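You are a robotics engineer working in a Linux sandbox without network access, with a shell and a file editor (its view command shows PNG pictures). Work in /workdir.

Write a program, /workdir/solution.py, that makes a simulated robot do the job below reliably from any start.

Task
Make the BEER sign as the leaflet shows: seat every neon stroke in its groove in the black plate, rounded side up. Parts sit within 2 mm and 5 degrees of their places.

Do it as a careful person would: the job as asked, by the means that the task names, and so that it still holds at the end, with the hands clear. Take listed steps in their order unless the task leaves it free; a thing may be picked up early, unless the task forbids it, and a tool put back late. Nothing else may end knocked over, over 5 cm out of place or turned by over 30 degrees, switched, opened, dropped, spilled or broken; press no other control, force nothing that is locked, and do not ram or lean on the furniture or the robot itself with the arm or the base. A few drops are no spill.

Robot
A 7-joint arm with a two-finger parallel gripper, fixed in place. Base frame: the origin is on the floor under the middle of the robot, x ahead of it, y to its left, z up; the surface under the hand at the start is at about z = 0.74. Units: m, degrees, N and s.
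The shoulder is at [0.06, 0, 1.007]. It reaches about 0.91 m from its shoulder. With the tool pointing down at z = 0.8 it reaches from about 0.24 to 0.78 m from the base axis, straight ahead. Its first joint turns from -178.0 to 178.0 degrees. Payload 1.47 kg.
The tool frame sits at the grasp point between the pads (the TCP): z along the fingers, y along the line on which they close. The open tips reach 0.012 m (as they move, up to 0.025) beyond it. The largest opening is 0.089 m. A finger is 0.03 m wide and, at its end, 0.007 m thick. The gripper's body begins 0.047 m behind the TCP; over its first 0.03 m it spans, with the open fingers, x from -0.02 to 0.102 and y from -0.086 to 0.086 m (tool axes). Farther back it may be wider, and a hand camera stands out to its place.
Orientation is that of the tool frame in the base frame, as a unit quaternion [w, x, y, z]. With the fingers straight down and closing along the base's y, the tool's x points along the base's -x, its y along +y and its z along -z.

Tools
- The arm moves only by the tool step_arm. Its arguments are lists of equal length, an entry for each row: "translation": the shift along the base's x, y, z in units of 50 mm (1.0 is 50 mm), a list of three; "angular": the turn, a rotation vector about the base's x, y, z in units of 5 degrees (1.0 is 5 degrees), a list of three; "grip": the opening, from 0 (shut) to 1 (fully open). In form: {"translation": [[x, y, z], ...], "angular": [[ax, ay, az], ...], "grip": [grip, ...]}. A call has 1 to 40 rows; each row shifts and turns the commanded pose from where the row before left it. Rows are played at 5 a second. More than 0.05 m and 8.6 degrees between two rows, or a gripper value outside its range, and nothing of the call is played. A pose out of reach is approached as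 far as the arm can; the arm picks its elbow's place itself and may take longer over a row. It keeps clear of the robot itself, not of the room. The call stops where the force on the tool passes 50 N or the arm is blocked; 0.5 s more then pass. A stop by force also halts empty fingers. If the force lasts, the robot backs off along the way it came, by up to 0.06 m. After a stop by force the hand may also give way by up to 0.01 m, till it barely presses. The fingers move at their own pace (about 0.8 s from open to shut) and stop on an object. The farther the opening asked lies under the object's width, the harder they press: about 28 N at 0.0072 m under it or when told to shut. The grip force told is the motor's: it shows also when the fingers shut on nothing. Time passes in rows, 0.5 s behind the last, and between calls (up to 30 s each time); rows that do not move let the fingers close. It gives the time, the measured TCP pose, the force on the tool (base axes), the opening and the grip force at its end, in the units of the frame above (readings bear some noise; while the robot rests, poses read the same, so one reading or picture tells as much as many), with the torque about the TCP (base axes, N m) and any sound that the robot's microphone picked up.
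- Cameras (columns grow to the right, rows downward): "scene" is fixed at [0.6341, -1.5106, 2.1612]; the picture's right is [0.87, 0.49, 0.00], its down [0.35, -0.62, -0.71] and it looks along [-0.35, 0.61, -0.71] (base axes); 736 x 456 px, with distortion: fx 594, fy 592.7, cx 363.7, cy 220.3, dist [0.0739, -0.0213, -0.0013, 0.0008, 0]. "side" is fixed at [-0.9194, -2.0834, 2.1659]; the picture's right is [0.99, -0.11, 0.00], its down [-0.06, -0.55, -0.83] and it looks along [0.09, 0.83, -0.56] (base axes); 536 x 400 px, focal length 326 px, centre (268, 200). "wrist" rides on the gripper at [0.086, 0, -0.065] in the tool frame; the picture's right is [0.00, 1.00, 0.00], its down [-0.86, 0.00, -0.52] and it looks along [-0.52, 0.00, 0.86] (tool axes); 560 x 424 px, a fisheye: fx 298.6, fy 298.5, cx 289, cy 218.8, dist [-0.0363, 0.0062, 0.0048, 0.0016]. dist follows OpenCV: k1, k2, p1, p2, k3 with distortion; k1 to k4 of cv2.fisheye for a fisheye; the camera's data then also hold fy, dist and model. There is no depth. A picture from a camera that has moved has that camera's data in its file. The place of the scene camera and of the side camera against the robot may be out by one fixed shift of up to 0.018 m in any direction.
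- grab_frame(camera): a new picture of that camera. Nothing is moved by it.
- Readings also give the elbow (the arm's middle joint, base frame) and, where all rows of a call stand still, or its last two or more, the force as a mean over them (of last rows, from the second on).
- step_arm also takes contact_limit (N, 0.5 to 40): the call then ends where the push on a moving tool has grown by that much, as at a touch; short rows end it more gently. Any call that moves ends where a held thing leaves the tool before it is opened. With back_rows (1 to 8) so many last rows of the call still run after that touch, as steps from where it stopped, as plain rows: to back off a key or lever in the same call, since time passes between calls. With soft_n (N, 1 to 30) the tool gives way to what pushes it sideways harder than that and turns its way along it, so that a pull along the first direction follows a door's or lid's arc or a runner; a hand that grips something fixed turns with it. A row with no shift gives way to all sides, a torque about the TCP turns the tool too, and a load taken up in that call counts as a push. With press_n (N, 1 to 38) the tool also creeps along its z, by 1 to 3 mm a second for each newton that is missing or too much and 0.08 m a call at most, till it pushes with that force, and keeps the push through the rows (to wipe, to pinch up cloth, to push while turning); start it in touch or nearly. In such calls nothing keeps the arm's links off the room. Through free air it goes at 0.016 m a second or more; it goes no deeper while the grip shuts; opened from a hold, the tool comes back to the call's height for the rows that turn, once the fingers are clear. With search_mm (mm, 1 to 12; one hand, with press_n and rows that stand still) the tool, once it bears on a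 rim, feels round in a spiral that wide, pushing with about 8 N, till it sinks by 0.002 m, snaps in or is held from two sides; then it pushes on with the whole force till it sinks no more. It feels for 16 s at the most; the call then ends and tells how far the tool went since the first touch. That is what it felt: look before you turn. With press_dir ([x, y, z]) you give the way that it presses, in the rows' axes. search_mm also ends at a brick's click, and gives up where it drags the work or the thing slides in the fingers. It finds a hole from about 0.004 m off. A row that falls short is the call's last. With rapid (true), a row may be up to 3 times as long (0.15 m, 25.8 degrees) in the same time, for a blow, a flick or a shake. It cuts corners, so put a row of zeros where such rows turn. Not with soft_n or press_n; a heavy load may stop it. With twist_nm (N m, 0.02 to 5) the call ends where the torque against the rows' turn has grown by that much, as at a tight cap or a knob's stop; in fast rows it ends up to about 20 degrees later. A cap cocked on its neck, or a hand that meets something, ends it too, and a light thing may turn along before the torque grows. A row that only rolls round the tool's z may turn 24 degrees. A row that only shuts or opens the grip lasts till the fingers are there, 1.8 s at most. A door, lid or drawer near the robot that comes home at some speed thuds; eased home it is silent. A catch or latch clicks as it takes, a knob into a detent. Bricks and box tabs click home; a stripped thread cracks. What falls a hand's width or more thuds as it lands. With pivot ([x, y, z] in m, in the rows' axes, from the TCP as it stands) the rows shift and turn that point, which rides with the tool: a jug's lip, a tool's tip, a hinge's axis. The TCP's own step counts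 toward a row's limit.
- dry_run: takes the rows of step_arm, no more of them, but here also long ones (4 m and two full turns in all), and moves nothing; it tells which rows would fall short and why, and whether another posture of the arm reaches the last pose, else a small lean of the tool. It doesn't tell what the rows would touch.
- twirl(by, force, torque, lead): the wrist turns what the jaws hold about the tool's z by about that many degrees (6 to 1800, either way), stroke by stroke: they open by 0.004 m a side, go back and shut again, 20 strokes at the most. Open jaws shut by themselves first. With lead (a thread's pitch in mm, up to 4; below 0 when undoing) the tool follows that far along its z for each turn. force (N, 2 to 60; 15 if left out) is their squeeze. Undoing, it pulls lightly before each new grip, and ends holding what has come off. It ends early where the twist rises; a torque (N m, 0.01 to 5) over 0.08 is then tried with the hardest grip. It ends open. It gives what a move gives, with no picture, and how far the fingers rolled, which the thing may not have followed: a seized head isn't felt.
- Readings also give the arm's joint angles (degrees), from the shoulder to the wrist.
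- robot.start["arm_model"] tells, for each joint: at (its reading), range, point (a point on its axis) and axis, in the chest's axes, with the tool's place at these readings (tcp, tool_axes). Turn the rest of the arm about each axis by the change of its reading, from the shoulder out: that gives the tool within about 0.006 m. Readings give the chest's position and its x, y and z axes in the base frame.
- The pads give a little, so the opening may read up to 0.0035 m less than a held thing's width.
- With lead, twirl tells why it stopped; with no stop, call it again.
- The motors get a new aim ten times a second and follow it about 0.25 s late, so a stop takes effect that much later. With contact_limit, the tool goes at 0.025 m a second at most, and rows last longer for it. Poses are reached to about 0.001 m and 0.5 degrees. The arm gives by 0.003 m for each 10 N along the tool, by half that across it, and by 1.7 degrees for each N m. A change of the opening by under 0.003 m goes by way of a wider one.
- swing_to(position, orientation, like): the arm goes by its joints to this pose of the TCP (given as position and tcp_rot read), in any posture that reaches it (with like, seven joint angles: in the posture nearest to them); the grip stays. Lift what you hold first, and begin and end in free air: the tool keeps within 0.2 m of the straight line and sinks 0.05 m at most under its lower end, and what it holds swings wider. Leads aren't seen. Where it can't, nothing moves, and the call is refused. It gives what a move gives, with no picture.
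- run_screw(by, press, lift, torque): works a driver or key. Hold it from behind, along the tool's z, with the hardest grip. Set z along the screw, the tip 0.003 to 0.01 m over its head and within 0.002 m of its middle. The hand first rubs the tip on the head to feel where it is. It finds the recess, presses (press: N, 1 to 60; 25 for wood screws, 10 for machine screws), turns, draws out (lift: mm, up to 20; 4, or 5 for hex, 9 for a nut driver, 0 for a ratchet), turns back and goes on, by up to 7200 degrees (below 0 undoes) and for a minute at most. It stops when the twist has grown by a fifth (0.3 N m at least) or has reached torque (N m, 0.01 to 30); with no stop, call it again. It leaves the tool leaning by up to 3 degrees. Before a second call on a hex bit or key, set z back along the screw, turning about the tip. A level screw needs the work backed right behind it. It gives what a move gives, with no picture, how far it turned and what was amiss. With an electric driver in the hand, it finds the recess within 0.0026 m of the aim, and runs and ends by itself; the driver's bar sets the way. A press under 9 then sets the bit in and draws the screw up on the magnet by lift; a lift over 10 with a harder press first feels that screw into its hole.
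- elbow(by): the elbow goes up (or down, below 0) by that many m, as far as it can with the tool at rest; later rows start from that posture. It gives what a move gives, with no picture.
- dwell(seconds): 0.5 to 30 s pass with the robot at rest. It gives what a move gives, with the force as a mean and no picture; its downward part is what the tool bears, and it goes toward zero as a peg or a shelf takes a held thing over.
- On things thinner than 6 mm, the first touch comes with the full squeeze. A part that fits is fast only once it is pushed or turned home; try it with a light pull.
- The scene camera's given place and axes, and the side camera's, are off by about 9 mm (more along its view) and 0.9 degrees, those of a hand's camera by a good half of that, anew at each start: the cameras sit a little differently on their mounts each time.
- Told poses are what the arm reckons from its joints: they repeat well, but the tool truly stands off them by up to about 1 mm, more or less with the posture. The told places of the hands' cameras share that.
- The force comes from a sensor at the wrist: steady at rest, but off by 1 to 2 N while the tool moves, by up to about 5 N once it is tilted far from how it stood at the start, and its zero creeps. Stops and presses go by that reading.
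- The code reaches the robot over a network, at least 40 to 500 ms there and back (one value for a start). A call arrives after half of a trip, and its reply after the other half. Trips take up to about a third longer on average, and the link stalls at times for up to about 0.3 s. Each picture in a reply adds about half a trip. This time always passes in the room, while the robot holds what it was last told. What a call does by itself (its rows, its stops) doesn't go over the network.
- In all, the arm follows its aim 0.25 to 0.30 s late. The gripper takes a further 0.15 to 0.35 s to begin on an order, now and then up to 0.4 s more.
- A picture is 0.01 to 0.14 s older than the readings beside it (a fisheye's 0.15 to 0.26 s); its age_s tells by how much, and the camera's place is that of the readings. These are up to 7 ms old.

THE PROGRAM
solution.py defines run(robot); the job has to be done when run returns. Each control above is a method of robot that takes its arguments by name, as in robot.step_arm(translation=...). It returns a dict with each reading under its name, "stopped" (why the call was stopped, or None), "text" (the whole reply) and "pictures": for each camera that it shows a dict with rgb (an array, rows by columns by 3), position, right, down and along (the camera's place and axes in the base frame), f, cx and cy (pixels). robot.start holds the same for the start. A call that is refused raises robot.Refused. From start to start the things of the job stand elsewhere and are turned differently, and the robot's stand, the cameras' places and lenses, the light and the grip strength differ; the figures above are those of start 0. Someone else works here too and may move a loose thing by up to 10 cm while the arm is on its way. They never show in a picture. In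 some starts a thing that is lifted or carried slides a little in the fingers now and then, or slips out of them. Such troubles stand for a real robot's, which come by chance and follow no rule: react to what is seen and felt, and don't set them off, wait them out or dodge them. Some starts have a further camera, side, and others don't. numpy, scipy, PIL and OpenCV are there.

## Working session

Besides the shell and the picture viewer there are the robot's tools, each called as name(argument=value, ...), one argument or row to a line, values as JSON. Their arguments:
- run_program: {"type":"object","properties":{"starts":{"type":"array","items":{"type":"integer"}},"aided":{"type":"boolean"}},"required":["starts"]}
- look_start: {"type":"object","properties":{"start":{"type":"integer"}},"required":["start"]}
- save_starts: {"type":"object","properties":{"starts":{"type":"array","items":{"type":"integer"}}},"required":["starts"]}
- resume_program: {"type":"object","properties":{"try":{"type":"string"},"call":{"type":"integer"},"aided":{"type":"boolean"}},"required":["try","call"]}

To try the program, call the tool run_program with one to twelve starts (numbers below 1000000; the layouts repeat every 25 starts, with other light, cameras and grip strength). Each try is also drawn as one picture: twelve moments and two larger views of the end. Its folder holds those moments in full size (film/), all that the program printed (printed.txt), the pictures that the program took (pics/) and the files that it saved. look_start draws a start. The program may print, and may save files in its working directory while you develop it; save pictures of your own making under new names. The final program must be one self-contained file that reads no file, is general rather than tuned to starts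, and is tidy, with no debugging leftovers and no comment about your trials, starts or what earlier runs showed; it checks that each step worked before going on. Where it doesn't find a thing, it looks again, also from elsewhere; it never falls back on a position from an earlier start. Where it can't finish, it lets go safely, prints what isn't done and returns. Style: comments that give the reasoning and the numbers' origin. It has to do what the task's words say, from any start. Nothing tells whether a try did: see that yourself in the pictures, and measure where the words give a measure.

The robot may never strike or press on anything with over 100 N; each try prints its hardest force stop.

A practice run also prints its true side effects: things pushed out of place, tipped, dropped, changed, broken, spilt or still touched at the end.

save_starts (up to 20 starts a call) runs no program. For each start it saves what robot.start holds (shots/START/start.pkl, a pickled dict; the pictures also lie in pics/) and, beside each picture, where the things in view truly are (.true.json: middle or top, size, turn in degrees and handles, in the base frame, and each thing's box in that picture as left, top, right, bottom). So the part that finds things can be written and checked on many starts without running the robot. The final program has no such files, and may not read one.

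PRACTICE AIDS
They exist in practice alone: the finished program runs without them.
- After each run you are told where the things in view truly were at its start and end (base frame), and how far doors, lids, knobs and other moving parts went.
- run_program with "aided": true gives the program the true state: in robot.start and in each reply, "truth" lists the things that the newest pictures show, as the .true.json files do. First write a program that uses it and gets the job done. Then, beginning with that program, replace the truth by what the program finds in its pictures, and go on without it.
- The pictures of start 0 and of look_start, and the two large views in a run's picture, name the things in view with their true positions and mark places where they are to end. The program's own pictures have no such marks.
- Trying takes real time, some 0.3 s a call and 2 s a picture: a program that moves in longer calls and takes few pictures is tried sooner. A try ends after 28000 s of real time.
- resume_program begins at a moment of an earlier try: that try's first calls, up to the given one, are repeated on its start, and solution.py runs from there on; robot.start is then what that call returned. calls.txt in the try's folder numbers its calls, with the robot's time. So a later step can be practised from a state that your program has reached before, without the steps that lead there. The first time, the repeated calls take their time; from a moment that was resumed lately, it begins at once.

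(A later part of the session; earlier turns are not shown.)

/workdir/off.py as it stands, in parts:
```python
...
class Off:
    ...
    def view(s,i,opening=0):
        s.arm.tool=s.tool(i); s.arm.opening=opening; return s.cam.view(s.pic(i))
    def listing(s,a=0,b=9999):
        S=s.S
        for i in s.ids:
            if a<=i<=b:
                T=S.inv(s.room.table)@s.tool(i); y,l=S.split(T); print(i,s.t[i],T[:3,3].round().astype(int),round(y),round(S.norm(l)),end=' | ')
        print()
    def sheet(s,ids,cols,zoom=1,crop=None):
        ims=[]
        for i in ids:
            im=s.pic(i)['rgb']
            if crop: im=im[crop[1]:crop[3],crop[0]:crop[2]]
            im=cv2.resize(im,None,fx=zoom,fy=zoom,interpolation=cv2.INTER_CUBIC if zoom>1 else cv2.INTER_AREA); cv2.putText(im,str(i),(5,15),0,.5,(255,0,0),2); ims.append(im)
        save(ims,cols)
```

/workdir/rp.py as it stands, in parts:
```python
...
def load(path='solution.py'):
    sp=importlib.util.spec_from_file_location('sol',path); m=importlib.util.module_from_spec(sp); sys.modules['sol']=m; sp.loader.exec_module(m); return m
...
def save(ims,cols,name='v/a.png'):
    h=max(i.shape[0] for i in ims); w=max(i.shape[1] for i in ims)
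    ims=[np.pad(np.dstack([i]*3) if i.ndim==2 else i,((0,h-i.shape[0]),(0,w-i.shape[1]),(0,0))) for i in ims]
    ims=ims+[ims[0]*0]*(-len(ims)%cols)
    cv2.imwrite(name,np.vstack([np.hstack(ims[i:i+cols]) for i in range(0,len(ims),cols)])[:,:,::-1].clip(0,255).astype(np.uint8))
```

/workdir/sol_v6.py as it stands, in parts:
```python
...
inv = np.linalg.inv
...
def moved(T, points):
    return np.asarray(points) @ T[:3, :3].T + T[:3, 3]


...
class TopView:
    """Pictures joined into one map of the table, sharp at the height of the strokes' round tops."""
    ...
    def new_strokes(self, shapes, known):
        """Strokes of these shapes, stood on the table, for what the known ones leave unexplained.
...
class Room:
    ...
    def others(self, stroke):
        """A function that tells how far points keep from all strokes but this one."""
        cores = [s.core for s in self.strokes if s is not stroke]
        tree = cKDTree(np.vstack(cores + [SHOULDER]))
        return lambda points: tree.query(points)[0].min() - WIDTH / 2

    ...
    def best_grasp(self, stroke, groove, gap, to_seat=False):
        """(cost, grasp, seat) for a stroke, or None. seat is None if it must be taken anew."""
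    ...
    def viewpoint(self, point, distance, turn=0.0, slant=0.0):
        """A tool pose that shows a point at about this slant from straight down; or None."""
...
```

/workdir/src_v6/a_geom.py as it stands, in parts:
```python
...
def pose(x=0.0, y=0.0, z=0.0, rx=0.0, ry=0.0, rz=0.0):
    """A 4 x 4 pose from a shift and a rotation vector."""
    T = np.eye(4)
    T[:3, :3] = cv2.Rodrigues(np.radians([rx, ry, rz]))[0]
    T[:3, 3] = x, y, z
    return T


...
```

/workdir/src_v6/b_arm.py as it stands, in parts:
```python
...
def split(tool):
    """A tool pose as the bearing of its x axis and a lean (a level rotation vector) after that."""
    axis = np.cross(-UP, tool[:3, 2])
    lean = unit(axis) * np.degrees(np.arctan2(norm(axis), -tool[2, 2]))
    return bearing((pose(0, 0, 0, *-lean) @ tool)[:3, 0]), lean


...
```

View /workdir/v/a.png

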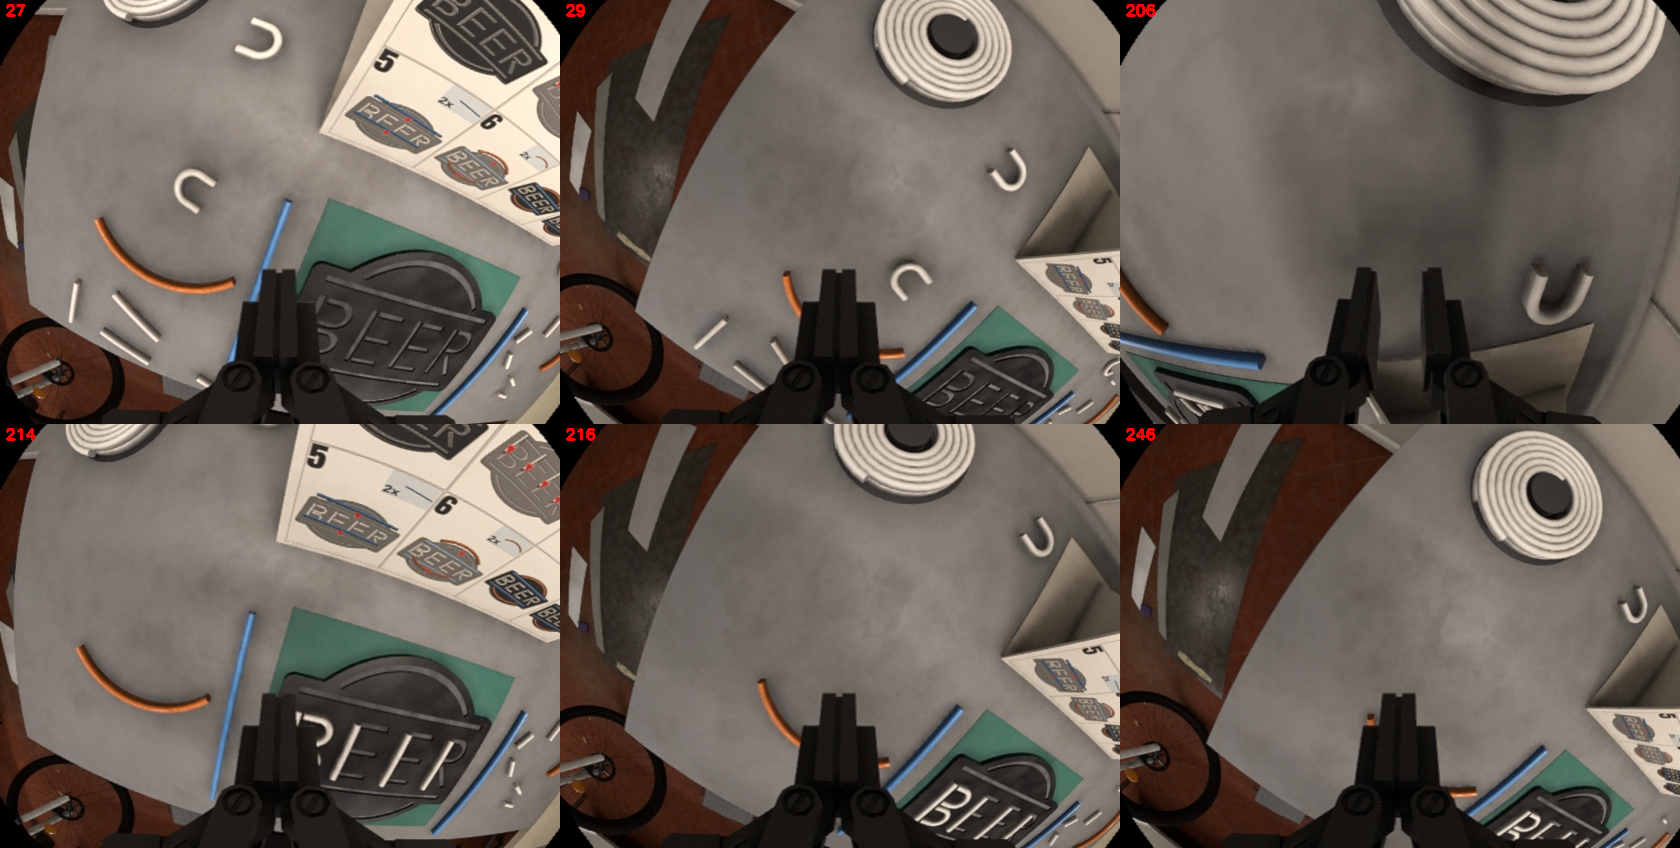

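```bash
cd /workdir && cat > t1.py <<'E'
from off import *
S=load('sol_v6.py'); O=Off(S,'042_start319'); room=O.room
ims=[]
for a,b in ((23,45),(210,230),(240,260),(264,284)):
    views=[O.view(i) for i in O.ids if a<=i<=b]
    top=S.TopView(views,room); room.reels=top.reels
    print([S.moved(S.inv(room.table),r).round() for r in top.reels])
    for m,s in top.new_strokes([S.BOW],[])[:6]: print('  ',round(m,2),S.moved(S.inv(room.table),s.middle).round())
    im=top.rgb.clip(0,255).astype(np.uint8); im[~top.valid]//=2; im[top.masks['white']]=(0,255,0)
    ims.append(im[::-1,:760].copy())
save(ims,2)
E
python3 t1.py
```

```text
340 340
cal 0.9209120521172638 [461.36 -21.42 751.14]
leaflet 38.57257 [  0.87 220.01   0.  ]
[array([-449.,  342.,   12.]), array([436., 355.,  12.])]
   1.03 [-296.  288.    8.]
   1.04 [284. 206.   8.]
   0.97 [-318.  116.    8.]
   -0.23 [287.  54.   8.]
   -0.25 [378. 172.   8.]
   -0.25 [354. 104.   8.]
[array([433., 356.,  12.]), array([-449.,  342.,   12.])]
   0.99 [-106.   23.    8.]
   1.0 [-105.  -24.    8.]
   0.83 [-255.  362.    8.]
   -0.22 [-76. -12.   8.]
   -0.2 [ -2. -19.   8.]
   -0.25 [361. -76.   8.]
[array([-445.,  343.,   12.]), array([433., 356.,  12.])]
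   0.98 [-105.  -24.    8.]
   0.96 [-106.   23.    8.]
   0.8 [-255.  362.    8.]
   0.06 [278.  44.   8.]
   -0.22 [-76. -11.   8.]
   -0.21 [28. 14.  8.]
[array([-447.,  342.,   12.]), array([436., 355.,  12.])]
   0.97 [-106.  -24.    8.]
   0.99 [-106.   23.    8.]
   0.72 [-254.  362.    8.]
   -0.24 [-76. -30.   8.]
   -0.25 [372. -78.   8.]
   -0.23 [-2. 14.  8.]
```

View /workdir/v/a.png

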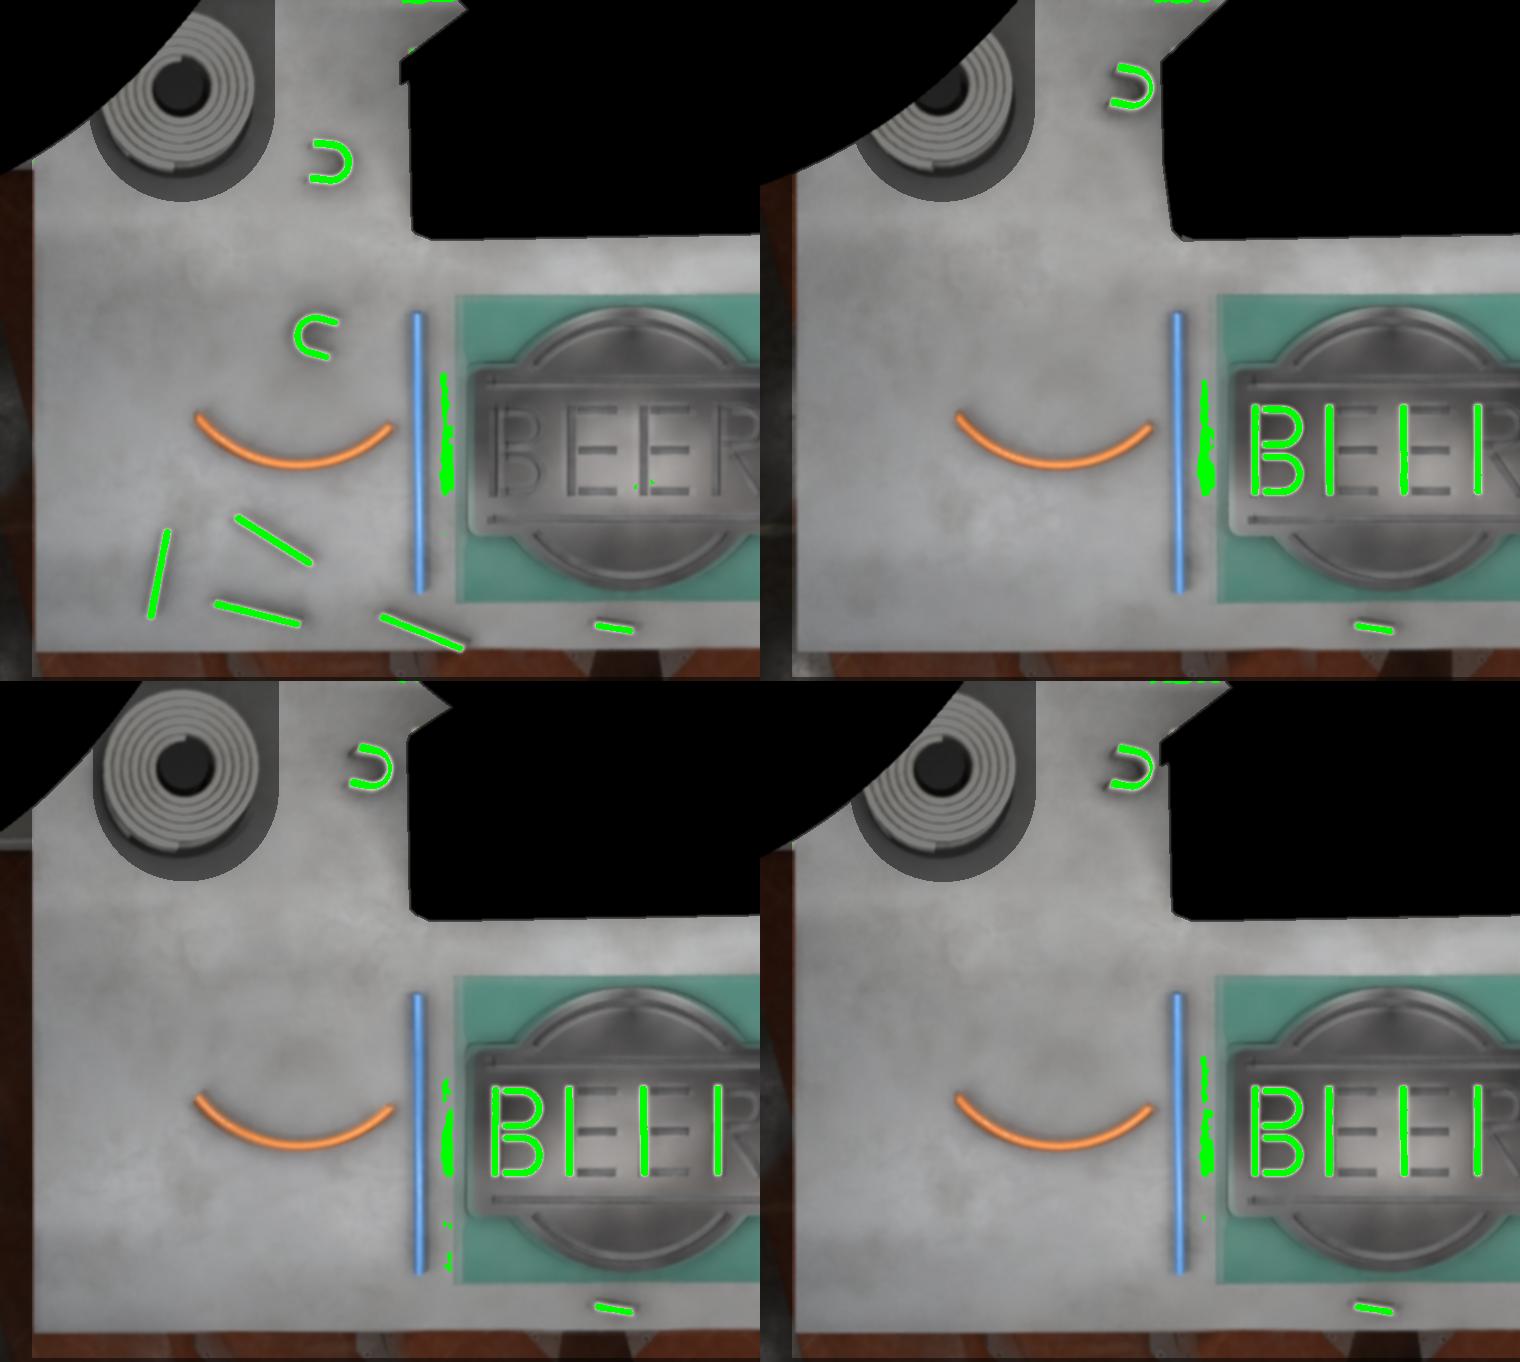

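```bash
cd /workdir && cat > t1.py <<'E'
from off import *
S=load('sol_v6.py'); O=Off(S,'042_start319'); room=O.room
views=[O.view(i) for i in O.ids if 210<=i<=230]
top=S.TopView(views,room); room.reels=top.reels+[S.moved(room.table,[-449,342,12])]
bow=[s for m,s in top.new_strokes([S.BOW],[]) if S.moved(S.inv(room.table),s.middle)[1]>300][0]
for d in (172,220,270,320):
    print(d,[(t,sl,room.viewpoint(bow.middle,d,t,sl) is not None) for t,sl in ((-140,35),(-90,35),(-40,20),(0,10),(40,20),(90,35),(140,35))])
b=room.best_grasp(bow,[g for g in S.GROOVES if g.shape is S.BOW][2],room.others(bow)); print(b)
if b: print(S.split(S.inv(room.table)@bow.pose@b[1].tool), b[1].width)
O.listing(420,1190)
E
python3 t1.py; cat src/a_geom.py src/b_arm.py
```

```text
340 340
cal 0.9209120521172638 [461.36 -21.42 751.14]
leaflet 38.57257 [  0.87 220.01   0.  ]
172 [(-140, 35, False), (-90, 35, False), (-40, 20, False), (0, 10, False), (40, 20, False), (90, 35, False), (140, 35, False)]
220 [(-140, 35, False), (-90, 35, False), (-40, 20, True), (0, 10, True), (40, 20, False), (90, 35, False), (140, 35, False)]
270 [(-140, 35, False), (-90, 35, False), (-40, 20, True), (0, 10, True), (40, 20, False), (90, 35, False), (140, 35, True)]
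320 [(-140, 35, False), (-90, 35, False), (-40, 20, True), (0, 10, True), (40, 20, True), (90, 35, False), (140, 35, True)]
None
431 732.4 [270  58  78] 44 0 | 437 743.8 [-30  42  62] 180 0 | 441 747.9 [-30  51  44] 180 1 | 455 772.1 [360 -93  76] -12 0 | 461 785.2 [-29  -1  62] 180 0 | 465 789.3 [-30  10  44] -180 0 | 479 812.8 [367 186  78] 0 0 | 485 827.1 [-31 -41  62] 180 0 | 489 831.4 [-30 -49  44] 180 0 | 501 848.9 [282   0  77] 124 0 | 510 865.9 [ -2 -67 228] 87 15 | 512 868.5 [ -1 104 236] 88 15 | 514 871.5 [-258  139  236] 114 15 | 516 873.9 [-473  149  236] 129 15 | 518 876.6 [-459 -116  236] 147 15 | 520 879.0 [-242 -132  236] 130 15 | 522 881.4 [ -43 -135  244] 95 5 | 524 884.0 [ 158 -135  236] 57 15 | 526 886.4 [ 371 -118  236] 36 15 | 530 894.3 [384 146 237] 53 15 | 532 896.8 [172 136 237] 70 15 | 534 904.7 [101  43 116] -50 20 | 536 908.9 [ 66   5 102] 40 5 | 538 913.3 [110  31 115] 130 20 | 540 919.2 [124  47  90] 26 22 | 566 971.1 [ -3 -67 228] 87 15 | 568 973.6 [ -3 103 236] 88 15 | 570 976.5 [-217  137  236] 110 15 | 572 978.9 [-431  147  235] 127 15 | 574 981.5 [-415 -119  235] 145 15 | 576 983.9 [-203 -136  236] 125 15 | 578 986.6 [  -2 -136  244] 86 5 | 580 989.0 [ 198 -132  236] 51 15 | 582 991.4 [ 413 -116  236] 33 15 | 584 994.1 [428 148 236] 51 15 | 586 996.5 [214 139 237] 66 15 | 588 1004.6 [ 70 179 115] -60 20 | 590 1008.2 [ 24 158 101] 15 5 | 592 1011.8 [ 73 146 111] 90 10 | 594 1021.1 [355 -49  77] -28 0 | 600 1032.1 [36 41 63] 0 0 | 604 1036.1 [38 51 44] 0 0 | 618 1054.7 [ 72 173  77] 0 0 | 637 1087.0 [ -3 -67 227] 87 14 | 639 1089.5 [ -3 103 237] 88 15 | 641 1092.4 [-177  136  236] 106 15 | 643 1094.8 [-387  145  236] 124 15 | 645 1097.4 [-373 -122  237] 142 15 | 647 1099.9 [-163 -139  236] 119 15 | 649 1102.5 [  40 -134  244] 78 5 | 651 1104.9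 [ 238 -129  236] 46 15 | 653 1107.4 [ 457 -114  236] 31 15 | 657 1116.1 [470 149 236] 48 15 | 659 1118.5 [254 140 236] 63 15 | 661 1126.7 [ 70 183 114] -59 20 | 663 1130.3 [ 24 163 101] 15 5 | 665 1133.9 [ 73 132 105] 90 0 | 667 1142.6 [ 71 176  77] 0 0 | 686 1174.5 [ -2 -67 227] 87 15 | 688 1177.0 [ -2 104 236] 88 15 | 690 1180.0 [-258  139  236] 114 15 | 692 1182.4 [-473  149  237] 130 15 | 694 1185.1 [-458 -115  235] 147 15 | 696 1187.5 [-243 -131  236] 130 15 | 698 1189.9 [ -43 -135  245] 95 5 | 700 1192.5 [ 158 -136  236] 56 15 | 702 1195.0 [ 371 -119  236] 36 15 | 704 1197.6 [385 147 236] 53 15 | 706 1200.0 [172 137 236] 70 15 | 708 1208.0 [ 70 181 114] -59 20 | 710 1211.7 [ 24 162 102] 15 5 | 712 1215.3 [ 74 132 105] 90 0 | 714 1224.3 [ 72 175  76] -1 0 | 734 1257.7 [ -3 -67 228] 88 15 | 736 1260.4 [ -3 103 236] 88 15 | 738 1263.4 [-217  137  236] 110 15 | 740 1265.8 [-430  147  236] 127 15 | 742 1268.4 [-415 -118  236] 144 15 | 744 1270.9 [-202 -135  236] 125 15 | 746 1273.6 [  -2 -135  245] 86 5 | 748 1276.1 [ 198 -132  236] 51 15 | 750 1278.5 [ 414 -116  236] 33 15 | 754 1287.0 [429 148 237] 51 14 | 756 1289.4 [214 139 236] 67 15 | 758 1298.5 [ 68 183 114] -59 20 | 760 1302.2 [ 22 161 101] 15 5 | 762 1305.8 [ 71 132 105] 90 0 | 764 1316.3 [ 72 176  77] -1 0 | 783 1348.8 [ -4 -67 229] 88 15 | 785 1351.5 [ -2 103 236] 88 15 | 787 1354.3 [-177  136  236] 106 15 | 789 1356.7 [-388  144  236] 124 15 | 791 1359.3 [-372 -121  236] 142 15 | 793 1361.8 [-163 -138  235] 119 15 | 795 1364.4 [  40 -134  245] 78 5 | 797 1366.8 [ 240 -129  237] 46 15 | 799 1369.3 [ 457 -114  236] 31 15 | 801 1371.9 [470 150 236] 48 15 | 803 1374.3 [255 140 237] 63 15 | 805 1382.8 [ 71 181 114] -59 20 | 807 1386.4 [ 24 160 101] 15 5 | 809 1390.0 [ 74 132 105] 90 0 | 811 1401.7 [ 70 176  76]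 -1 0 | 831 1435.0 [ -2 -67 228] 87 15 | 833 1437.6 [ -2 103 237] 88 15 | 835 1440.6 [-258  139  236] 114 15 | 837 1443.0 [-473  149  236] 129 15 | 839 1445.6 [-459 -116  236] 147 15 | 841 1448.1 [-242 -131  237] 130 15 | 843 1450.5 [ -42 -135  244] 95 5 | 845 1453.2 [ 159 -135  236] 56 15 | 847 1455.6 [ 371 -118  236] 36 15 | 851 1463.7 [385 147 237] 53 15 | 853 1466.2 [173 137 236] 70 15 | 855 1474.6 [ 70 183 115] -59 20 | 857 1478.2 [ 23 162 102] 15 5 | 859 1481.8 [ 73 133 104] 90 0 | 861 1488.0 [ 71 175  78] -1 0 | 880 1520.4 [ -2 -67 228] 87 15 | 882 1522.9 [ -2 104 235] 88 15 | 884 1525.9 [-217  137  236] 110 15 | 886 1528.5 [-430  147  236] 127 15 | 888 1531.4 [-416 -119  236] 145 15 | 890 1533.8 [-202 -136  236] 125 15 | 892 1536.4 [  -2 -135  245] 87 5 | 894 1538.8 [ 198 -132  236] 51 15 | 896 1541.3 [ 414 -116  236] 33 15 | 898 1543.9 [428 149 236] 51 15 | 900 1546.4 [214 139 236] 67 15 | 902 1555.5 [ 69 183 114] -59 20 | 904 1559.2 [ 24 163 101] 15 5 | 906 1562.8 [ 73 133 106] 90 0 | 908 1575.0 [ 71 176  77] -1 0 | 927 1607.3 [ -3 -66 228] 87 15 | 929 1609.9 [ -2 103 236] 88 15 | 931 1612.6 [-177  136  237] 106 15 | 933 1615.1 [-388  144  236] 124 15 | 935 1617.7 [-372 -121  236] 142 15 | 937 1620.2 [-163 -139  236] 119 15 | 939 1622.8 [  40 -134  244] 78 5 | 941 1625.2 [ 239 -129  237] 47 15 | 943 1627.6 [ 457 -114  236] 31 15 | 947 1636.3 [471 150 237] 48 15 | 949 1638.7 [254 140 236] 63 15 | 951 1648.1 [ 70 183 115] -59 20 | 953 1651.7 [ 25 163 102] 15 5 | 955 1655.4 [ 74 133 106] 90 0 | 957 1664.4 [ -14 -178   77] 172 0 | 963 1677.1 [ 38 -42  62] 0 1 | 967 1681.3 [ 38 -50  44] 0 0 | 983 1703.9 [220  19  77] 83 0 | 989 1714.0 [50 69 69] 0 0 | 993 1718.5 [50 78 44] 0 0 | 1008 1744.9 [-213   47   78] 90 0 | 1014 1755.4 [ 50 -68  68] 0 0 | 1018 1759.8 [ 51 -78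  44] 0 0 | 1033 1788.7 [-344  -15   76] 175 1 | 1039 1801.8 [  6 128  66] -3 0 | 1043 1806.0 [  7 136  44] -3 0 | 1058 1833.5 [519  57  76] -112 0 | 1065 1850.8 [  -6 -128   66] 176 0 | 1069 1855.2 [  -6 -136   42] 177 0 | 1087 1886.8 [-70 -67 249] 99 15 | 1089 1888.8 [ 65 -65 248] 76 15 | 1091 1891.6 [ -3 -67 229] 87 15 | 1093 1894.2 [ -3 103 236] 88 15 | 1095 1897.6 [-258  138  237] 114 15 | 1097 1900.0 [-472  148  236] 129 15 | 1099 1902.7 [-459 -116  237] 147 15 | 1101 1905.3 [-243 -131  237] 130 15 | 1103 1907.7 [ -43 -135  244] 95 5 | 1105 1910.3 [ 158 -135  237] 56 15 | 1107 1912.8 [ 371 -118  235] 36 15 | 1109 1915.6 [385 147 236] 53 15 | 1111 1918.1 [172 137 237] 70 15 | 1115 1925.9 [ -3 -66 228] 87 15 | 1117 1928.5 [ -2 104 236] 88 15 | 1119 1931.4 [-217  138  237] 110 15 | 1121 1933.9 [-430  147  236] 127 15 | 1123 1936.5 [-415 -118  236] 145 15 | 1125 1938.9 [-202 -135  236] 125 15 | 1127 1941.5 [  -2 -135  245] 86 5 | 1129 1943.9 [ 198 -132  236] 51 14 | 1131 1946.4 [ 414 -115  236] 34 15 | 1133 1949.0 [427 148 236] 51 15 | 1135 1951.4 [214 139 236] 67 15 | 1139 1959.5 [ -3 -67 228] 87 15 | 1141 1962.1 [ -2 104 237] 88 15 | 1143 1964.9 [-176  135  237] 107 15 | 1145 1967.3 [-387  145  237] 124 15 | 1147 1969.9 [-372 -122  236] 142 15 | 1149 1972.3 [-164 -138  237] 119 15 | 1151 1974.9 [  40 -134  245] 78 5 | 1153 1977.3 [ 239 -130  237] 47 15 | 1155 1979.8 [ 457 -114  236] 31 15 | 1157 1982.4 [471 150 237] 48 15 | 1159 1984.8 [255 140 236] 63 15 | 1163 1993.8 [ -3 -68 228] 87 15 | 1165 1996.3 [ -2 104 237] 88 15 | 1167 1999.5 [-258  139  236] 114 15 | 1169 2001.9 [-472  149  236] 130 15 | 1171 2004.5 [-459 -116  236] 147 15 | 1173 2007.0 [-243 -131  236] 130 15 | 1175 2009.4 [ -43 -135  244] 95 5 | 1177 2012.0 [ 158 -135  236] 56 15 | 1179 2014.4 [ 371 -119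  237] 36 15 | 1181 2017.1 [385 147 236] 54 15 | 1183 2019.5 [173 137 237] 70 15 | 
"""Make the BEER sign: seat the 18 neon strokes in the grooves of the black plate.

All seeing is done with the wrist camera, as the fixed ones are too far off for grooves that leave
0.3 mm of play.

1. Find the plate. Its known outline and grooves also give the camera's true place on the hand.
2. Join pictures of the whole table into a map, and find the leaflet and the loose strokes in it.
3. Groove by groove, in the leaflet's order: look at the stroke again, pick it up, stand it on the
   plate beside its groove, measure the one against the other, push it in, and press it home with
   the fingertips, which also feels whether it is down.
4. A step that fails raises a Setback. The hand then lets go and the table is mapped anew. A stroke
   that has fallen is stood up again, and felt for its round side before it is used.
5. Look over the finished sign from above, which leaves the hand clear of it.

Lengths are in mm, angles in degrees and forces in N. Poses are 4 x 4 matrices, in the base frame
unless said otherwise.
"""

from functools import lru_cache
from itertools import product

import cv2
import numpy as np
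from scipy.spatial import cKDTree
from scipy.spatial.transform import Rotation

inv = np.linalg.inv
norm = np.linalg.norm


# ---------------------------------------------------------------------------
# Poses
# ---------------------------------------------------------------------------

def pose(x=0.0, y=0.0, z=0.0, rx=0.0, ry=0.0, rz=0.0):
    """A 4 x 4 pose from a shift and a rotation vector."""
    T = np.eye(4)
    T[:3, :3] = cv2.Rodrigues(np.radians([rx, ry, rz]))[0]
    T[:3, 3] = x, y, z
    return T


def moved(T, points):
    return np.asarray(points) @ T[:3, :3].T + T[:3, 3]


def raised(T, by):
    return pose(z=by) @ T


def rotvec(T):
    return Rotation.from_matrix(T[:3, :3]).as_rotvec(degrees=True)


def bearing(v):
    return np.degrees(np.arctan2(v[1], v[0]))


def heading(angle):
    return np.array([np.cos(np.radians(angle)), np.sin(np.radians(angle)), 0.0])


def wrap(angle):
    return (angle + 180.0) % 360.0 - 180.0


def unit(v):
    return v / np.maximum(norm(v, axis=-1, keepdims=True), 1e-9)


UP = np.array([0.0, 0.0, 1.0])
FINGERS_DOWN = pose(rx=180)
HALF_TURN = pose(rz=180)


# ---------------------------------------------------------------------------
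# The kit: sizes as measured on the strokes and the plate
# ---------------------------------------------------------------------------

WIDTH, HEIGHT = 8.0, 16.0       # cross-section of the neon strip
PLATE_TOP = 12.0                # over the table: 2 of mat and 10 of plate
GROOVE_DEPTH = 5.0
WALL_SEEN = 4.5                 # the dark band that a groove's wall shows

# Cross-section (sideways, up): a foot with a 1 mm lead-in, flat flanks, a round top.
PROFILE = np.array([(3.0, 0.0), (4.0, 1.0), (4.0, 4.5), (4.0, 8.0)]
                   + [(4 * np.cos(a), 12 + 4 * np.sin(a)) for a in np.linspace(0, np.pi, 11)]
                   + [(-4.0, 8.0), (-4.0, 4.5), (-4.0, 1.0), (-3.0, 0.0), (-1.0, 0.0), (1.0, 0.0)])


class Shape:
    """One kind of stroke: PROFILE swept along a centre line in the plane z = 0."""

    def __init__(self, name, colour, length, curve=None):
        self.name, self.colour, self.length = name, colour, length
        self.straight = curve is None
        self.curve = curve or (lambda s: np.c_[s, 0 * s, 0 * s])
        self.line = self.stations(0.5)[0]
        self.middle = self.line.mean(0)
        self.tree = cKDTree(self.line[:, :2])

    def stations(self, step):
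        """Points of the centre line from end to end, their tangents and left normals."""
        s = np.linspace(-0.5, 0.5, int(self.length / step) + 2) * self.length
        along = unit(self.curve(s + 0.01) - self.curve(s - 0.01))
        return self.curve(s), along, np.cross(UP, along)

    def skin(self, step):
        """Surface points, one ring of PROFILE for each station."""
        centre, _, left = self.stations(step)
        return centre[:, None] + left[:, None] * PROFILE[:, :1] + UP * PROFILE[:, 1:]

    def contains(self, points):
        side, index = self.tree.query(points[..., :2], distance_upper_bound=WIDTH)
        z = points[..., 2]
        return ((np.hypot(side, np.maximum(z - 12, 0)) < 3.7) & (z > 0.5)
                & (index > 0) & (index < len(self.line) - 1))


BOW_RADIUS, BOW_LEG, ARC_RADIUS = 17.5, 19.0, 128.0
BOW_WIDTH = 2 * BOW_RADIUS + WIDTH


def bow_curve(s):
    """A U about the centre of its bend, open towards -x."""
    a = np.clip(s / BOW_RADIUS, -np.pi / 2, np.pi / 2)
    return np.c_[BOW_RADIUS * np.cos(a) - abs(s - a * BOW_RADIUS), BOW_RADIUS * np.sin(a), 0 * s]


def arc_curve(s):
    """An arc through the origin that bulges towards +y."""
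    return ARC_RADIUS * np.c_[np.sin(s / ARC_RADIUS), np.cos(s / ARC_RADIUS) - 1, 0 * s]


def along_arc(by):
    """The change of pose that slides an arc so far along itself."""
    return pose(y=-ARC_RADIUS, rz=np.degrees(by / ARC_RADIUS)) @ pose(y=ARC_RADIUS)


UPRIGHT = Shape("upright", "white", 90.0)
BOW = Shape("bow", "white", np.pi * BOW_RADIUS + 2 * BOW_LEG, bow_curve)
LEG = Shape("leg", "white", 50.0)
BAR = Shape("bar", "white", 38.5)
LINE = Shape("line", "blue", 280.0)
ARC = Shape("arc", "orange", 219.0, arc_curve)
SHAPES = (UPRIGHT, BOW, LEG, BAR, LINE, ARC)


# A straight stroke on its side, in a level frame on the ground under its middle: round side to -y.
LYING = pose(0, HEIGHT / 2, WIDTH / 2, rx=90)


class Stroke:
    """One stroke and its pose."""

    def __init__(self, shape, place):
        self.shape, self.pose = shape, place
        self.inspected = False
        self.support = 1.0      # the share of its outline that can be made out where it is

    @property
    def lying(self):
        return self.pose[2, 2] < 0.5

    @property
    def posture(self):
        """Its pose in a frame on the ground under its middle."""
        return LYING if self.lying else pose(*-self.shape.middle)

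    @property
    def middle(self):
        return moved(self.pose, self.shape.middle + HEIGHT / 2 * UP)

    @property
    def core(self):
        """Points from which the stroke's surface is about half its width away."""
        return moved(self.pose, np.vstack([self.shape.line[6:-6:2] + z * UP for z in (4, 8, 12)]))

    @property
    def bottom(self):
        return self.core[:, 2].min() - WIDTH / 2

    def pieces(self):
        """The stroke as a row of convex sets of points."""
        rings = moved(self.pose, self.shape.skin(8.0))
        return np.concatenate([rings[:-1], rings[1:]], 1)


class Groove:
    """Where a stroke belongs. Plate frame: on its top face, x along the word, y up the letters."""

    def __init__(self, name, shape, x, y, turn):
        self.name, self.shape = name, shape
        self.seat = pose(x, y, -GROOVE_DEPTH, rz=turn)


# In the order of the leaflet's steps 2 to 6.
GROOVES = (
    [Groove(f"upright of the {letter}", UPRIGHT, x, 0, 90)
     for letter, x in (("B", -134), ("first E", -60), ("second E", 14), ("R", 88))]
    + [Groove("upper bow of the B", BOW, -107.5, 23.5, 0),
       Groove("lower bow of the B", BOW, -107.5, -23.5, 0),
       Groove("bow of the R", BOW, 114.5, 23.5, 0),
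       Groove("leg of the R", LEG, 119, -25, -56)]
    + [Groove(f"{row} bar of the {letter}", BAR, x, y, 0)
       for letter, x in (("first E", -33.25), ("second E", 40.75))
       for row, y in (("top", 41), ("middle", 0), ("bottom", -41))]
    + [Groove("upper blue line", LINE, 0, 69, 0), Groove("lower blue line", LINE, 0, -69, 0),
       Groove("upper orange arc", ARC, 0, ARC_RADIUS, 0),
       Groove("lower orange arc", ARC, 0, -ARC_RADIUS, 180)])


def plate_distance(points):
    """How far points lie outside the plate: a 320 x 170 board across a disc of radius 143."""
    x, y = abs(points[..., 0]), abs(points[..., 1])
    return np.minimum(np.maximum(x - 160, y - 85), np.hypot(x, y) - 143)


def plate_rims():
    """Points on the plate's outline and on the grooves' rims, and the way each wall faces."""
    points, faces = [], []
    for side in (-1, 1):
        rim = [((160, y, 0), (1, 0, 0)) for y in range(-65, 66, 5)]
        rim += [((k * x, 85, 0), (0, 1, 0)) for x in range(122, 143, 5) for k in (-1, 1)]
        rim += [(143 * heading(a), heading(a)) for a in np.linspace(40, 140, 40)]
        points.append(side * np.array([r[0] for r in rim]))
        faces.append(side * np.array([r[1] for r in rim]))
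    outline = sum(map(len, points))
    for groove in GROOVES:
        centre, along, left = groove.shape.stations(4.0)
        inner, across = slice(1, -1), np.array([[-2.0], [0.0], [2.0]])
        # A groove leaves 0.3 beside its stroke and 0.6 at each end.
        rim = [centre[inner] + 4.3 * left[inner], centre[inner] - 4.3 * left[inner],
               centre[0] - 0.6 * along[0] + across * left[0],
               centre[-1] + 0.6 * along[-1] + across * left[-1]]
        face = [-left[inner], left[inner], [along[0]] * 3, [-along[-1]] * 3]
        points.append(moved(raised(groove.seat, GROOVE_DEPTH), np.vstack(rim)))
        faces.append(np.vstack(face) @ groove.seat[:3, :3].T)
    points = np.vstack(points)
    return points, np.vstack(faces), np.arange(len(points)) < outline


RIMS, RIM_FACES, RIM_IS_OUTLINE = plate_rims()


# ---------------------------------------------------------------------------
# The arm
# ---------------------------------------------------------------------------

SHOULDER = np.array([60.0, 0.0, 1007.0])
FULL_OPENING = 88.7
NOMINAL_CAMERA = np.array([86.3, 0.0, -64.8])     # its told place in the tool frame


def tip_depth(opening):
    """How far the tips reach beyond the TCP: they ride on 55 mm links, 12 open and 25 at most."""
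    return np.sqrt(55.0 ** 2 - (opening / 2 - 8.9) ** 2) - 30.1


def split(tool):
    """A tool pose as the bearing of its x axis and a lean (a level rotation vector) after that."""
    axis = np.cross(-UP, tool[:3, 2])
    lean = unit(axis) * np.degrees(np.arctan2(norm(axis), -tool[2, 2]))
    return bearing((pose(0, 0, 0, *-lean) @ tool)[:3, 0]), lean


def twist(tool):
    """About what the last joint reads at this pose: 0 with the camera on the far side."""
    return wrap(bearing(tool[:3, 3] - SHOULDER) - split(tool)[0])


def spare_reach(tool):
    """By how much the pose lies inside the arm's reach.

    From the arm model: the sixth joint is 247 behind the TCP and 76 off the tool's axis,
    and the two long links add up to 649. Folded up, the hand stays 180 from the shoulder.
    """
    wrist = tool[:3, 3] - 247 * tool[:3, 2] - SHOULDER
    along = wrist @ tool[:3, 2]
    across = np.sqrt(max(wrist @ wrist - along ** 2, 0.0))
    return min(649 - np.hypot(along, across - 76), norm(wrist[:2]) - 170)


def facing(way):
    return pose(*(SHOULDER + 330 * heading(way)), rz=way) @ FINGERS_DOWN


class Setback(Exception):
    """A step did not have its effect."""


class Arm:
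    """Moves the tool to poses in the base frame and keeps the last readings."""

    def __init__(self, robot):
        self.robot = robot
        self.read(robot.start)
        self.aim = self.tool.copy()     # the commanded pose, from which rows count
        self.grip = self.opening
        self.holding = False

    def read(self, reply):
        self.reply = reply
        self.tool = pose(*1000 * np.array(reply["position"]))
        self.tool[:3, :3] = Rotation.from_quat(np.roll(reply["tcp_rot"], -1)).as_matrix()
        self.opening = 1000 * reply["grip_width"]
        self.force = np.array(reply.get("mean force", reply["ft_force"]))

    def path(self, goal, step=40.0, start=None):
        """Poses on the straight way to goal, turning so that the last joint stays in range."""
        if start is None:
            start, joint = self.aim, self.reply["joint angles"][6]
            twist0 = joint + wrap(twist(start) - joint)
        else:
            twist0 = twist(start)
        (_, lean0), (_, lean1) = split(start), split(goal)
        p0, p1 = start[:3, 3] - SHOULDER, goal[:3, 3] - SHOULDER
        yaw0, yaw1 = bearing(p0) - twist0, bearing(p1) - twist(goal)
        turn = np.hypot(yaw1 - yaw0, norm(lean1 - lean0))
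        count = int(max(norm(p1 - p0) / step, turn / 6.5)) + 1
        nearest = min(norm(p0[:2]), norm(p1[:2]), 260.0)    # bend round the robot's own base
        poses = []
        for f in np.arange(1, count + 1) / count:
            p = p0 + f * (p1 - p0)
            p[:2] *= max(1.0, nearest / norm(p[:2]))
            yaw = yaw0 + f * (yaw1 - yaw0)
            # To keep a held stroke level, the hand's lean has to turn along with it.
            lean = sum(share * moved(pose(rz=self.holding * (yaw - at)), end)
                       for share, at, end in ((1 - f, yaw0, lean0), (f, yaw1, lean1)))
            poses.append(pose(*(SHOULDER + p), *lean) @ pose(rz=yaw) @ FINGERS_DOWN)
        return poses

    def play(self, poses, **options):
        """Send poses as rows. False if the arm stopped or fell short on the way."""
        rows = []
        for before, after in zip([self.aim] + poses, poses):
            shift, turn = after[:3, 3] - before[:3, 3], rotvec(after @ inv(before))
            parts = int(max(norm(shift) / 48, norm(turn) / 8.3)) + 1    # the limits of one row
            rows += [((shift / parts / 50).tolist(), (turn / parts / 5).tolist())] * parts
        for first in range(0, len(rows), 40):
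            shifts, turns = zip(*rows[first:first + 40])
            grip = [float(np.clip(self.grip / FULL_OPENING, 0, 1))] * len(shifts)
            self.read(self.robot.step_arm(translation=list(shifts), angular=list(turns),
                                          grip=grip, **options))
            stopped = self.reply["stopped"] or "out of reach" in self.reply["text"]
            slipped = self.holding and (self.opening < 4 or "left the tool" in self.reply["text"])
            if stopped or slipped:
                self.aim = self.tool.copy()
                if slipped:
                    self.holding = False
                    raise Setback("the stroke slipped out of the fingers")
                return False
        self.aim = poses[-1].copy()
        return True

    def push(self, *goals, step=2.0, rest=0, **options):
        """Aim at each goal in turn, then rest for some rows. In touch, 1 of miss makes 3 N."""
        poses = self.path(goals[0], step)
        for goal in goals[1:]:
            poses += self.path(goal, step, poses[-1])
        return self.play(poses + poses[-1:] * rest, **options)

    def move(self, *goals, grip=None, step=40.0, rest=0):
        """The same through free air, where a miss tells how far the aim has strayed."""
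        if grip is not None:
            self.grip = grip
        arrived = self.push(*goals, step=step, rest=rest)
        # Half of a miss is taken for a lasting offset, the rest for the joints' friction.
        miss = np.r_[self.tool[:3, 3] - self.aim[:3, 3], rotvec(self.tool @ inv(self.aim))] / 2
        self.aim[:3, :3] = pose(*miss)[:3, :3] @ self.aim[:3, :3]
        self.aim[:3, 3] += miss[:3]
        return arrived

        """Open or shut the fingers, and wait longer if they are neither there nor pressing yet."""
        self.grip = opening
        self.play([self.aim])
        pressing = self.reply["grasp_force"] >= 3
        if self.opening < opening - 2 or (self.opening > opening + 2 and not pressing):
            self.play([self.aim] * 3)

    def wound_up(self):
        """Whether the elbow, which the arm places by itself, has strayed far to one side."""
        joints = self.reply["joint angles"]
        return abs(joints[0] - bearing(self.tool[:3, 3] - SHOULDER)) > 60 or abs(joints[2]) > 80

    def face(self, way):
        """Hold the hand high in free air on this bearing, with the elbow straight above the arm."""
        goal = facing(way)
        try:
            self.read(self.robot.swing_to(
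                position=(goal[:3, 3] / 1000).tolist(),
                orientation=np.roll(Rotation.from_matrix(goal[:3, :3]).as_quat(), 1).tolist(),
                like=[float(way), 0, 0, 120, 0, 60, 0]))
            self.aim = self.tool.copy()
        except self.robot.Refused:
            self.move(goal, rest=2)
```

```bash
cd /workdir && cat mk.sh mkx.py src/dev.py src/x1.py mkfinal.py ed.py; ls runs | tr '\n' ' '; nproc
```

```text
#!/bin/bash
# development build
cat src/a_geom.py src/b_arm.py src/c_view.py src/d_find.py src/e_plan.py src/f_job.py "$@" src/dev.py > solution.py
"""mkx.py RUN CALL [tail]: a build that goes on from a moment of an earlier try"""
import sys,pickle,subprocess,base64
st=[n for n in pickle.load(open(f'runs/{sys.argv[1]}/notes.pkl','rb')) if n[1]=='state' and n[0]<=int(sys.argv[2])][-1]
print('state at call',st[0])
open('/tmp/x.py','w').write(f'''
import base64 as _b64
Job.find_plate = lambda self: restore(self, _pk.loads(_b64.b64decode({base64.b64encode(pickle.dumps(st[2]))!r})))
'''+(open(sys.argv[3]).read() if len(sys.argv)>3 else ''))
subprocess.run(['./mk.sh','/tmp/x.py'])


# ---- development recorder ----
import pickle as _pk, traceback as _tb
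_run = run
class _Rec:
    def __init__(s, r):
        s.r = r; s.Refused = r.Refused; s.start = r.start; s.log = [('start', {}, s.slim(r.start))]
    def slim(s, x):
        x = dict(x); x['pictures'] = {c: {**p, 'rgb': cv2.imencode('.png', p['rgb'])[1]} for c, p in x.get('pictures', {}).items() if c == 'wrist'}
        return x
    def __getattr__(s, n):
        def f(**k):
            try: x = getattr(s.r, n)(**k)
            except s.Refused as e:
                s.log.append((n, k, str(e))); print('REFUSED', n, e); raise
            s.log.append((n, k, s.slim(x)))
            extra = [l for l in x['text'].split('\n') if l.split(':')[0] not in ('t','position','tcp_rot','ft_force','mean force','wrist_torque','grip_width','grasp_force','joint angles','elbow',"joints allow a turn about the tool's z of",'chest position','chest axes','taken') and 'changed by as much as was asked' not in l]
            if extra: print('   [%d]' % (len(s.log) - 1), ' | '.join(extra))
            return x
        return f
def run(robot):
    global _R
    _R = r = _Rec(robot)
    np.set_printoptions(precision=2, suppress=True, linewidth=200)
    try: _run(r)
    except Exception: print('[9999] !! CRASH', _tb.format_exc().replace('\n', '\n[9999] !! '))
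    finally:
        _pk.dump(r.log, open('rec.pkl', 'wb')); _pk.dump(_N, open('notes.pkl', 'wb')); print('\n' * 2500)
def dbg(*a):
    print('[%d]' % (len(_R.log) - 1), *[round(float(x), 2) if isinstance(x, (float, np.floating)) else x for x in a])
def six(T): return np.r_[T[:3, 3], rotvec(T)]
_N = []
def note(k, v): _N.append((len(_R.log) - 1, k, _pk.loads(_pk.dumps(v))))
def keep(job):
    r = job.room; f = lambda s: (s.shape.name, s.pose, s.support)
    note('state', (r.plate, r.table, r.leaflet, r.reels, [f(s) for s in r.loose], {g.name: f(s) for g, s in r.seated.items()},
                   job.camera.mount, job.camera.lens, job.camera.turns[:20], job.camera.shifts[:20]))
def restore(job, st):
    def f(x):
        s = Stroke([h for h in SHAPES if h.name == x[0]][0], x[1]); s.support = x[2]; s.inspected = x[2] < 1; return s
    r = job.room = Room(st[0]); r.table, r.leaflet, r.reels = st[1:4]; r.loose = [f(x) for x in st[4]]
    r.seated = {g: f(st[5][g.name]) for g in GROOVES if g.name in st[5]}
    c = job.camera; c.mount, c.lens, c.turns, c.shifts = st[6:]; job.surveys = 1
    note('cal', (r.plate, c.mount, c.lens, None))
def truth(stroke):
    for l in _R.log[::-1]:
        if l[0] == 'grab_frame':
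            t = [t for t in l[2].get('truth', []) if stroke.shape.name in t['name']]
            t = min(t, key=lambda t: norm(1000 * np.array(t['centre']) - stroke.middle), default=None)
            return t and ('true', t['centre'], t['yaw'], t['tilt'])
def peek(job, stroke):
    if 'truth' in _R.start:
        job.camera.look(); s = Stroke(stroke.shape, pose(*job.arm.tool[:3, 3] - 25 * UP)); t = truth(s)
        dbg(' peek', t and (job.room.off_plate(1000 * np.array(t[1])), t[1][2], t[3]))
def run(robot):
    arm=Arm(robot); cam=Camera(arm)
    v=View(cam,robot.start['pictures']['wrist'])
    plate=spot_plate(v,752); dbg('first',six(plate))
    way=bearing(plate[:3,3]-SHOULDER)
    arm.set_grip(18)
    arm.unwind(pose(*(SHOULDER+330*heading(way)),rz=way)@FINGERS_DOWN)
    arm.move(camera_over(plate[:3,3],300,way,25),rest=2)
    views=[cam.look()]
    plate=spot_plate(views[0],752); dbg('second',six(plate))
    c=plate[:3,3]; way=bearing(c-SHOULDER)
    for turn,out,h,lean in ((0,30,140,0),(-90,0,220,25),(-110,40,130,0),(90,0,220,25),(110,40,130,0),(60,110,190,-15)):
        arm.move(camera_over(c+out*heading(way+turn),h,way+turn,lean),rest=2); views.append(cam.look())
    plate,sup=calibrate(cam,views,plate); dbg('cal',six(plate),sup,six(cam.mount),cam.lens)
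    for x,y in ((0,170),(-300,150),(-520,0),(-300,-90),(0,-90),(300,-90),(520,0),(300,150)):
        p=moved(plate,[x,y,0]); way=bearing(p-SHOULDER)
        for back in range(0,300,10):
            T=camera_over(p-back*heading(way),310,way,25)
            if spare_reach(T)>15: break
        else:
            for back in range(0,300,10):
                T=camera_over(p+back*heading(way),310,way,10)
                if spare_reach(T)>15: break
        arm.move(T,rest=2); cam.look(); dbg(back,arm.reply['joint angles'])
"""the clean build"""
import re
s=''.join(open(f'src/{n}.py').read().strip('\n')+'\n\n\n' for n in 'a_geom b_arm c_view d_find e_plan f_job'.split())
L=[l for l in s.rstrip('\n').split('\n') if not re.match(r'\s*(dbg|note)\(',l) and not l.endswith('# dbg')]
open('solution.py','w').write('\n'.join(L)+'\n')
def sub(f,a,b):
    f='src/'+f; s=open(f).read(); assert s.count(a)==1,(f,a,s.count(a)); open(f,'w').write(s.replace(a,b))
def between(f,a,b,new):
    """replace from the start of a up to (not including) b; b None = to the end"""
    f='src/'+f; s=open(f).read(); assert s.count(a)==1,(f,a,s.count(a)); i=s.index(a); j=len(s) if b is None else s.index(b,i)
    open(f,'w').write(s[:i]+new+s[j:])
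003_start0 004_start0 005_start0 006_start0 007_start1 007_start12 007_start4 007_start6 007_start7 007_start9 008_start0 008_start4 009_start0 009_start4 009_start6 009_start7 010_start1 010_start2 010_start3 010_start31 011_start3 011_start31 012_start3 013_start3 014_start3 015_start3 016_start3 017_start3 018_start10 018_start31 018_start5 018_start7 018_start8 018_start9 019_start11 019_start12 020_start12 021_start12 022_start12 023_start12 024_start13 025_start12 026_start12 027_start12 028_start12 029_start12 030_start12 031_start14 031_start50 031_start51 031_start52 031_start53 031_start54 031_start61 031_start62 032_start103 032_start105 032_start106 032_start107 032_start108 032_start109 032_start110 032_start111 032_start113 032_start114 033_start108 033_start111 033_start114 034_start200 034_start201 034_start202 034_start203 034_start204 034_start205 034_start206 034_start207 034_start209 034_start212 035_start15 035_start16 035_start17 035_start18 035_start19 035_start20 035_start21 035_start22 035_start23 035_start24 036_start20 037_start20 038_start20 039_start20 040_start20 041_start20 042_start315 042_start316 042_start317 042_start318 042_start319 042_start320 042_start321 042_start322 042_start323 042_start324 2
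```

```bash
cd /workdir && cat > t1.py <<'E'
from off import *
S=load('sol_v6.py'); O=Off(S,'042_start319'); O.sheet([536,540,588,590,618,667],3)
E
python3 t1.py; sed -n '615,640p' runs/042_start319/calls.txt | cut -c1-170
```

```text
340 340
cal 0.9209120521172638 [461.36 -21.42 751.14]
leaflet 38.57257 [  0.87 220.01   0.  ]
615 1051.9 s step_arm
616 1052.7 s step_arm
617 1054.6 s step_arm
618 1054.7 s grab_frame
619 1055.8 s step_arm
620 1058.2 s step_arm
621 1059.7 s step_arm
622 1061.0 s step_arm
623 1062.3 s step_arm
624 1066.5 s step_arm
625 1067.7 s step_arm
626 1069.0 s step_arm
627 1070.2 s step_arm
628 1073.0 s step_arm
629 1074.5 s step_arm
630 1076.2 s step_arm
631 1077.6 s step_arm
632 1079.1 s step_arm
633 1080.3 s step_arm
634 1081.7 s step_arm
635 1083.0 s step_arm
636 1086.9 s step_arm
637 1087.0 s grab_frame
638 1089.4 s step_arm
639 1089.5 s grab_frame
640 1092.3 s step_arm
```

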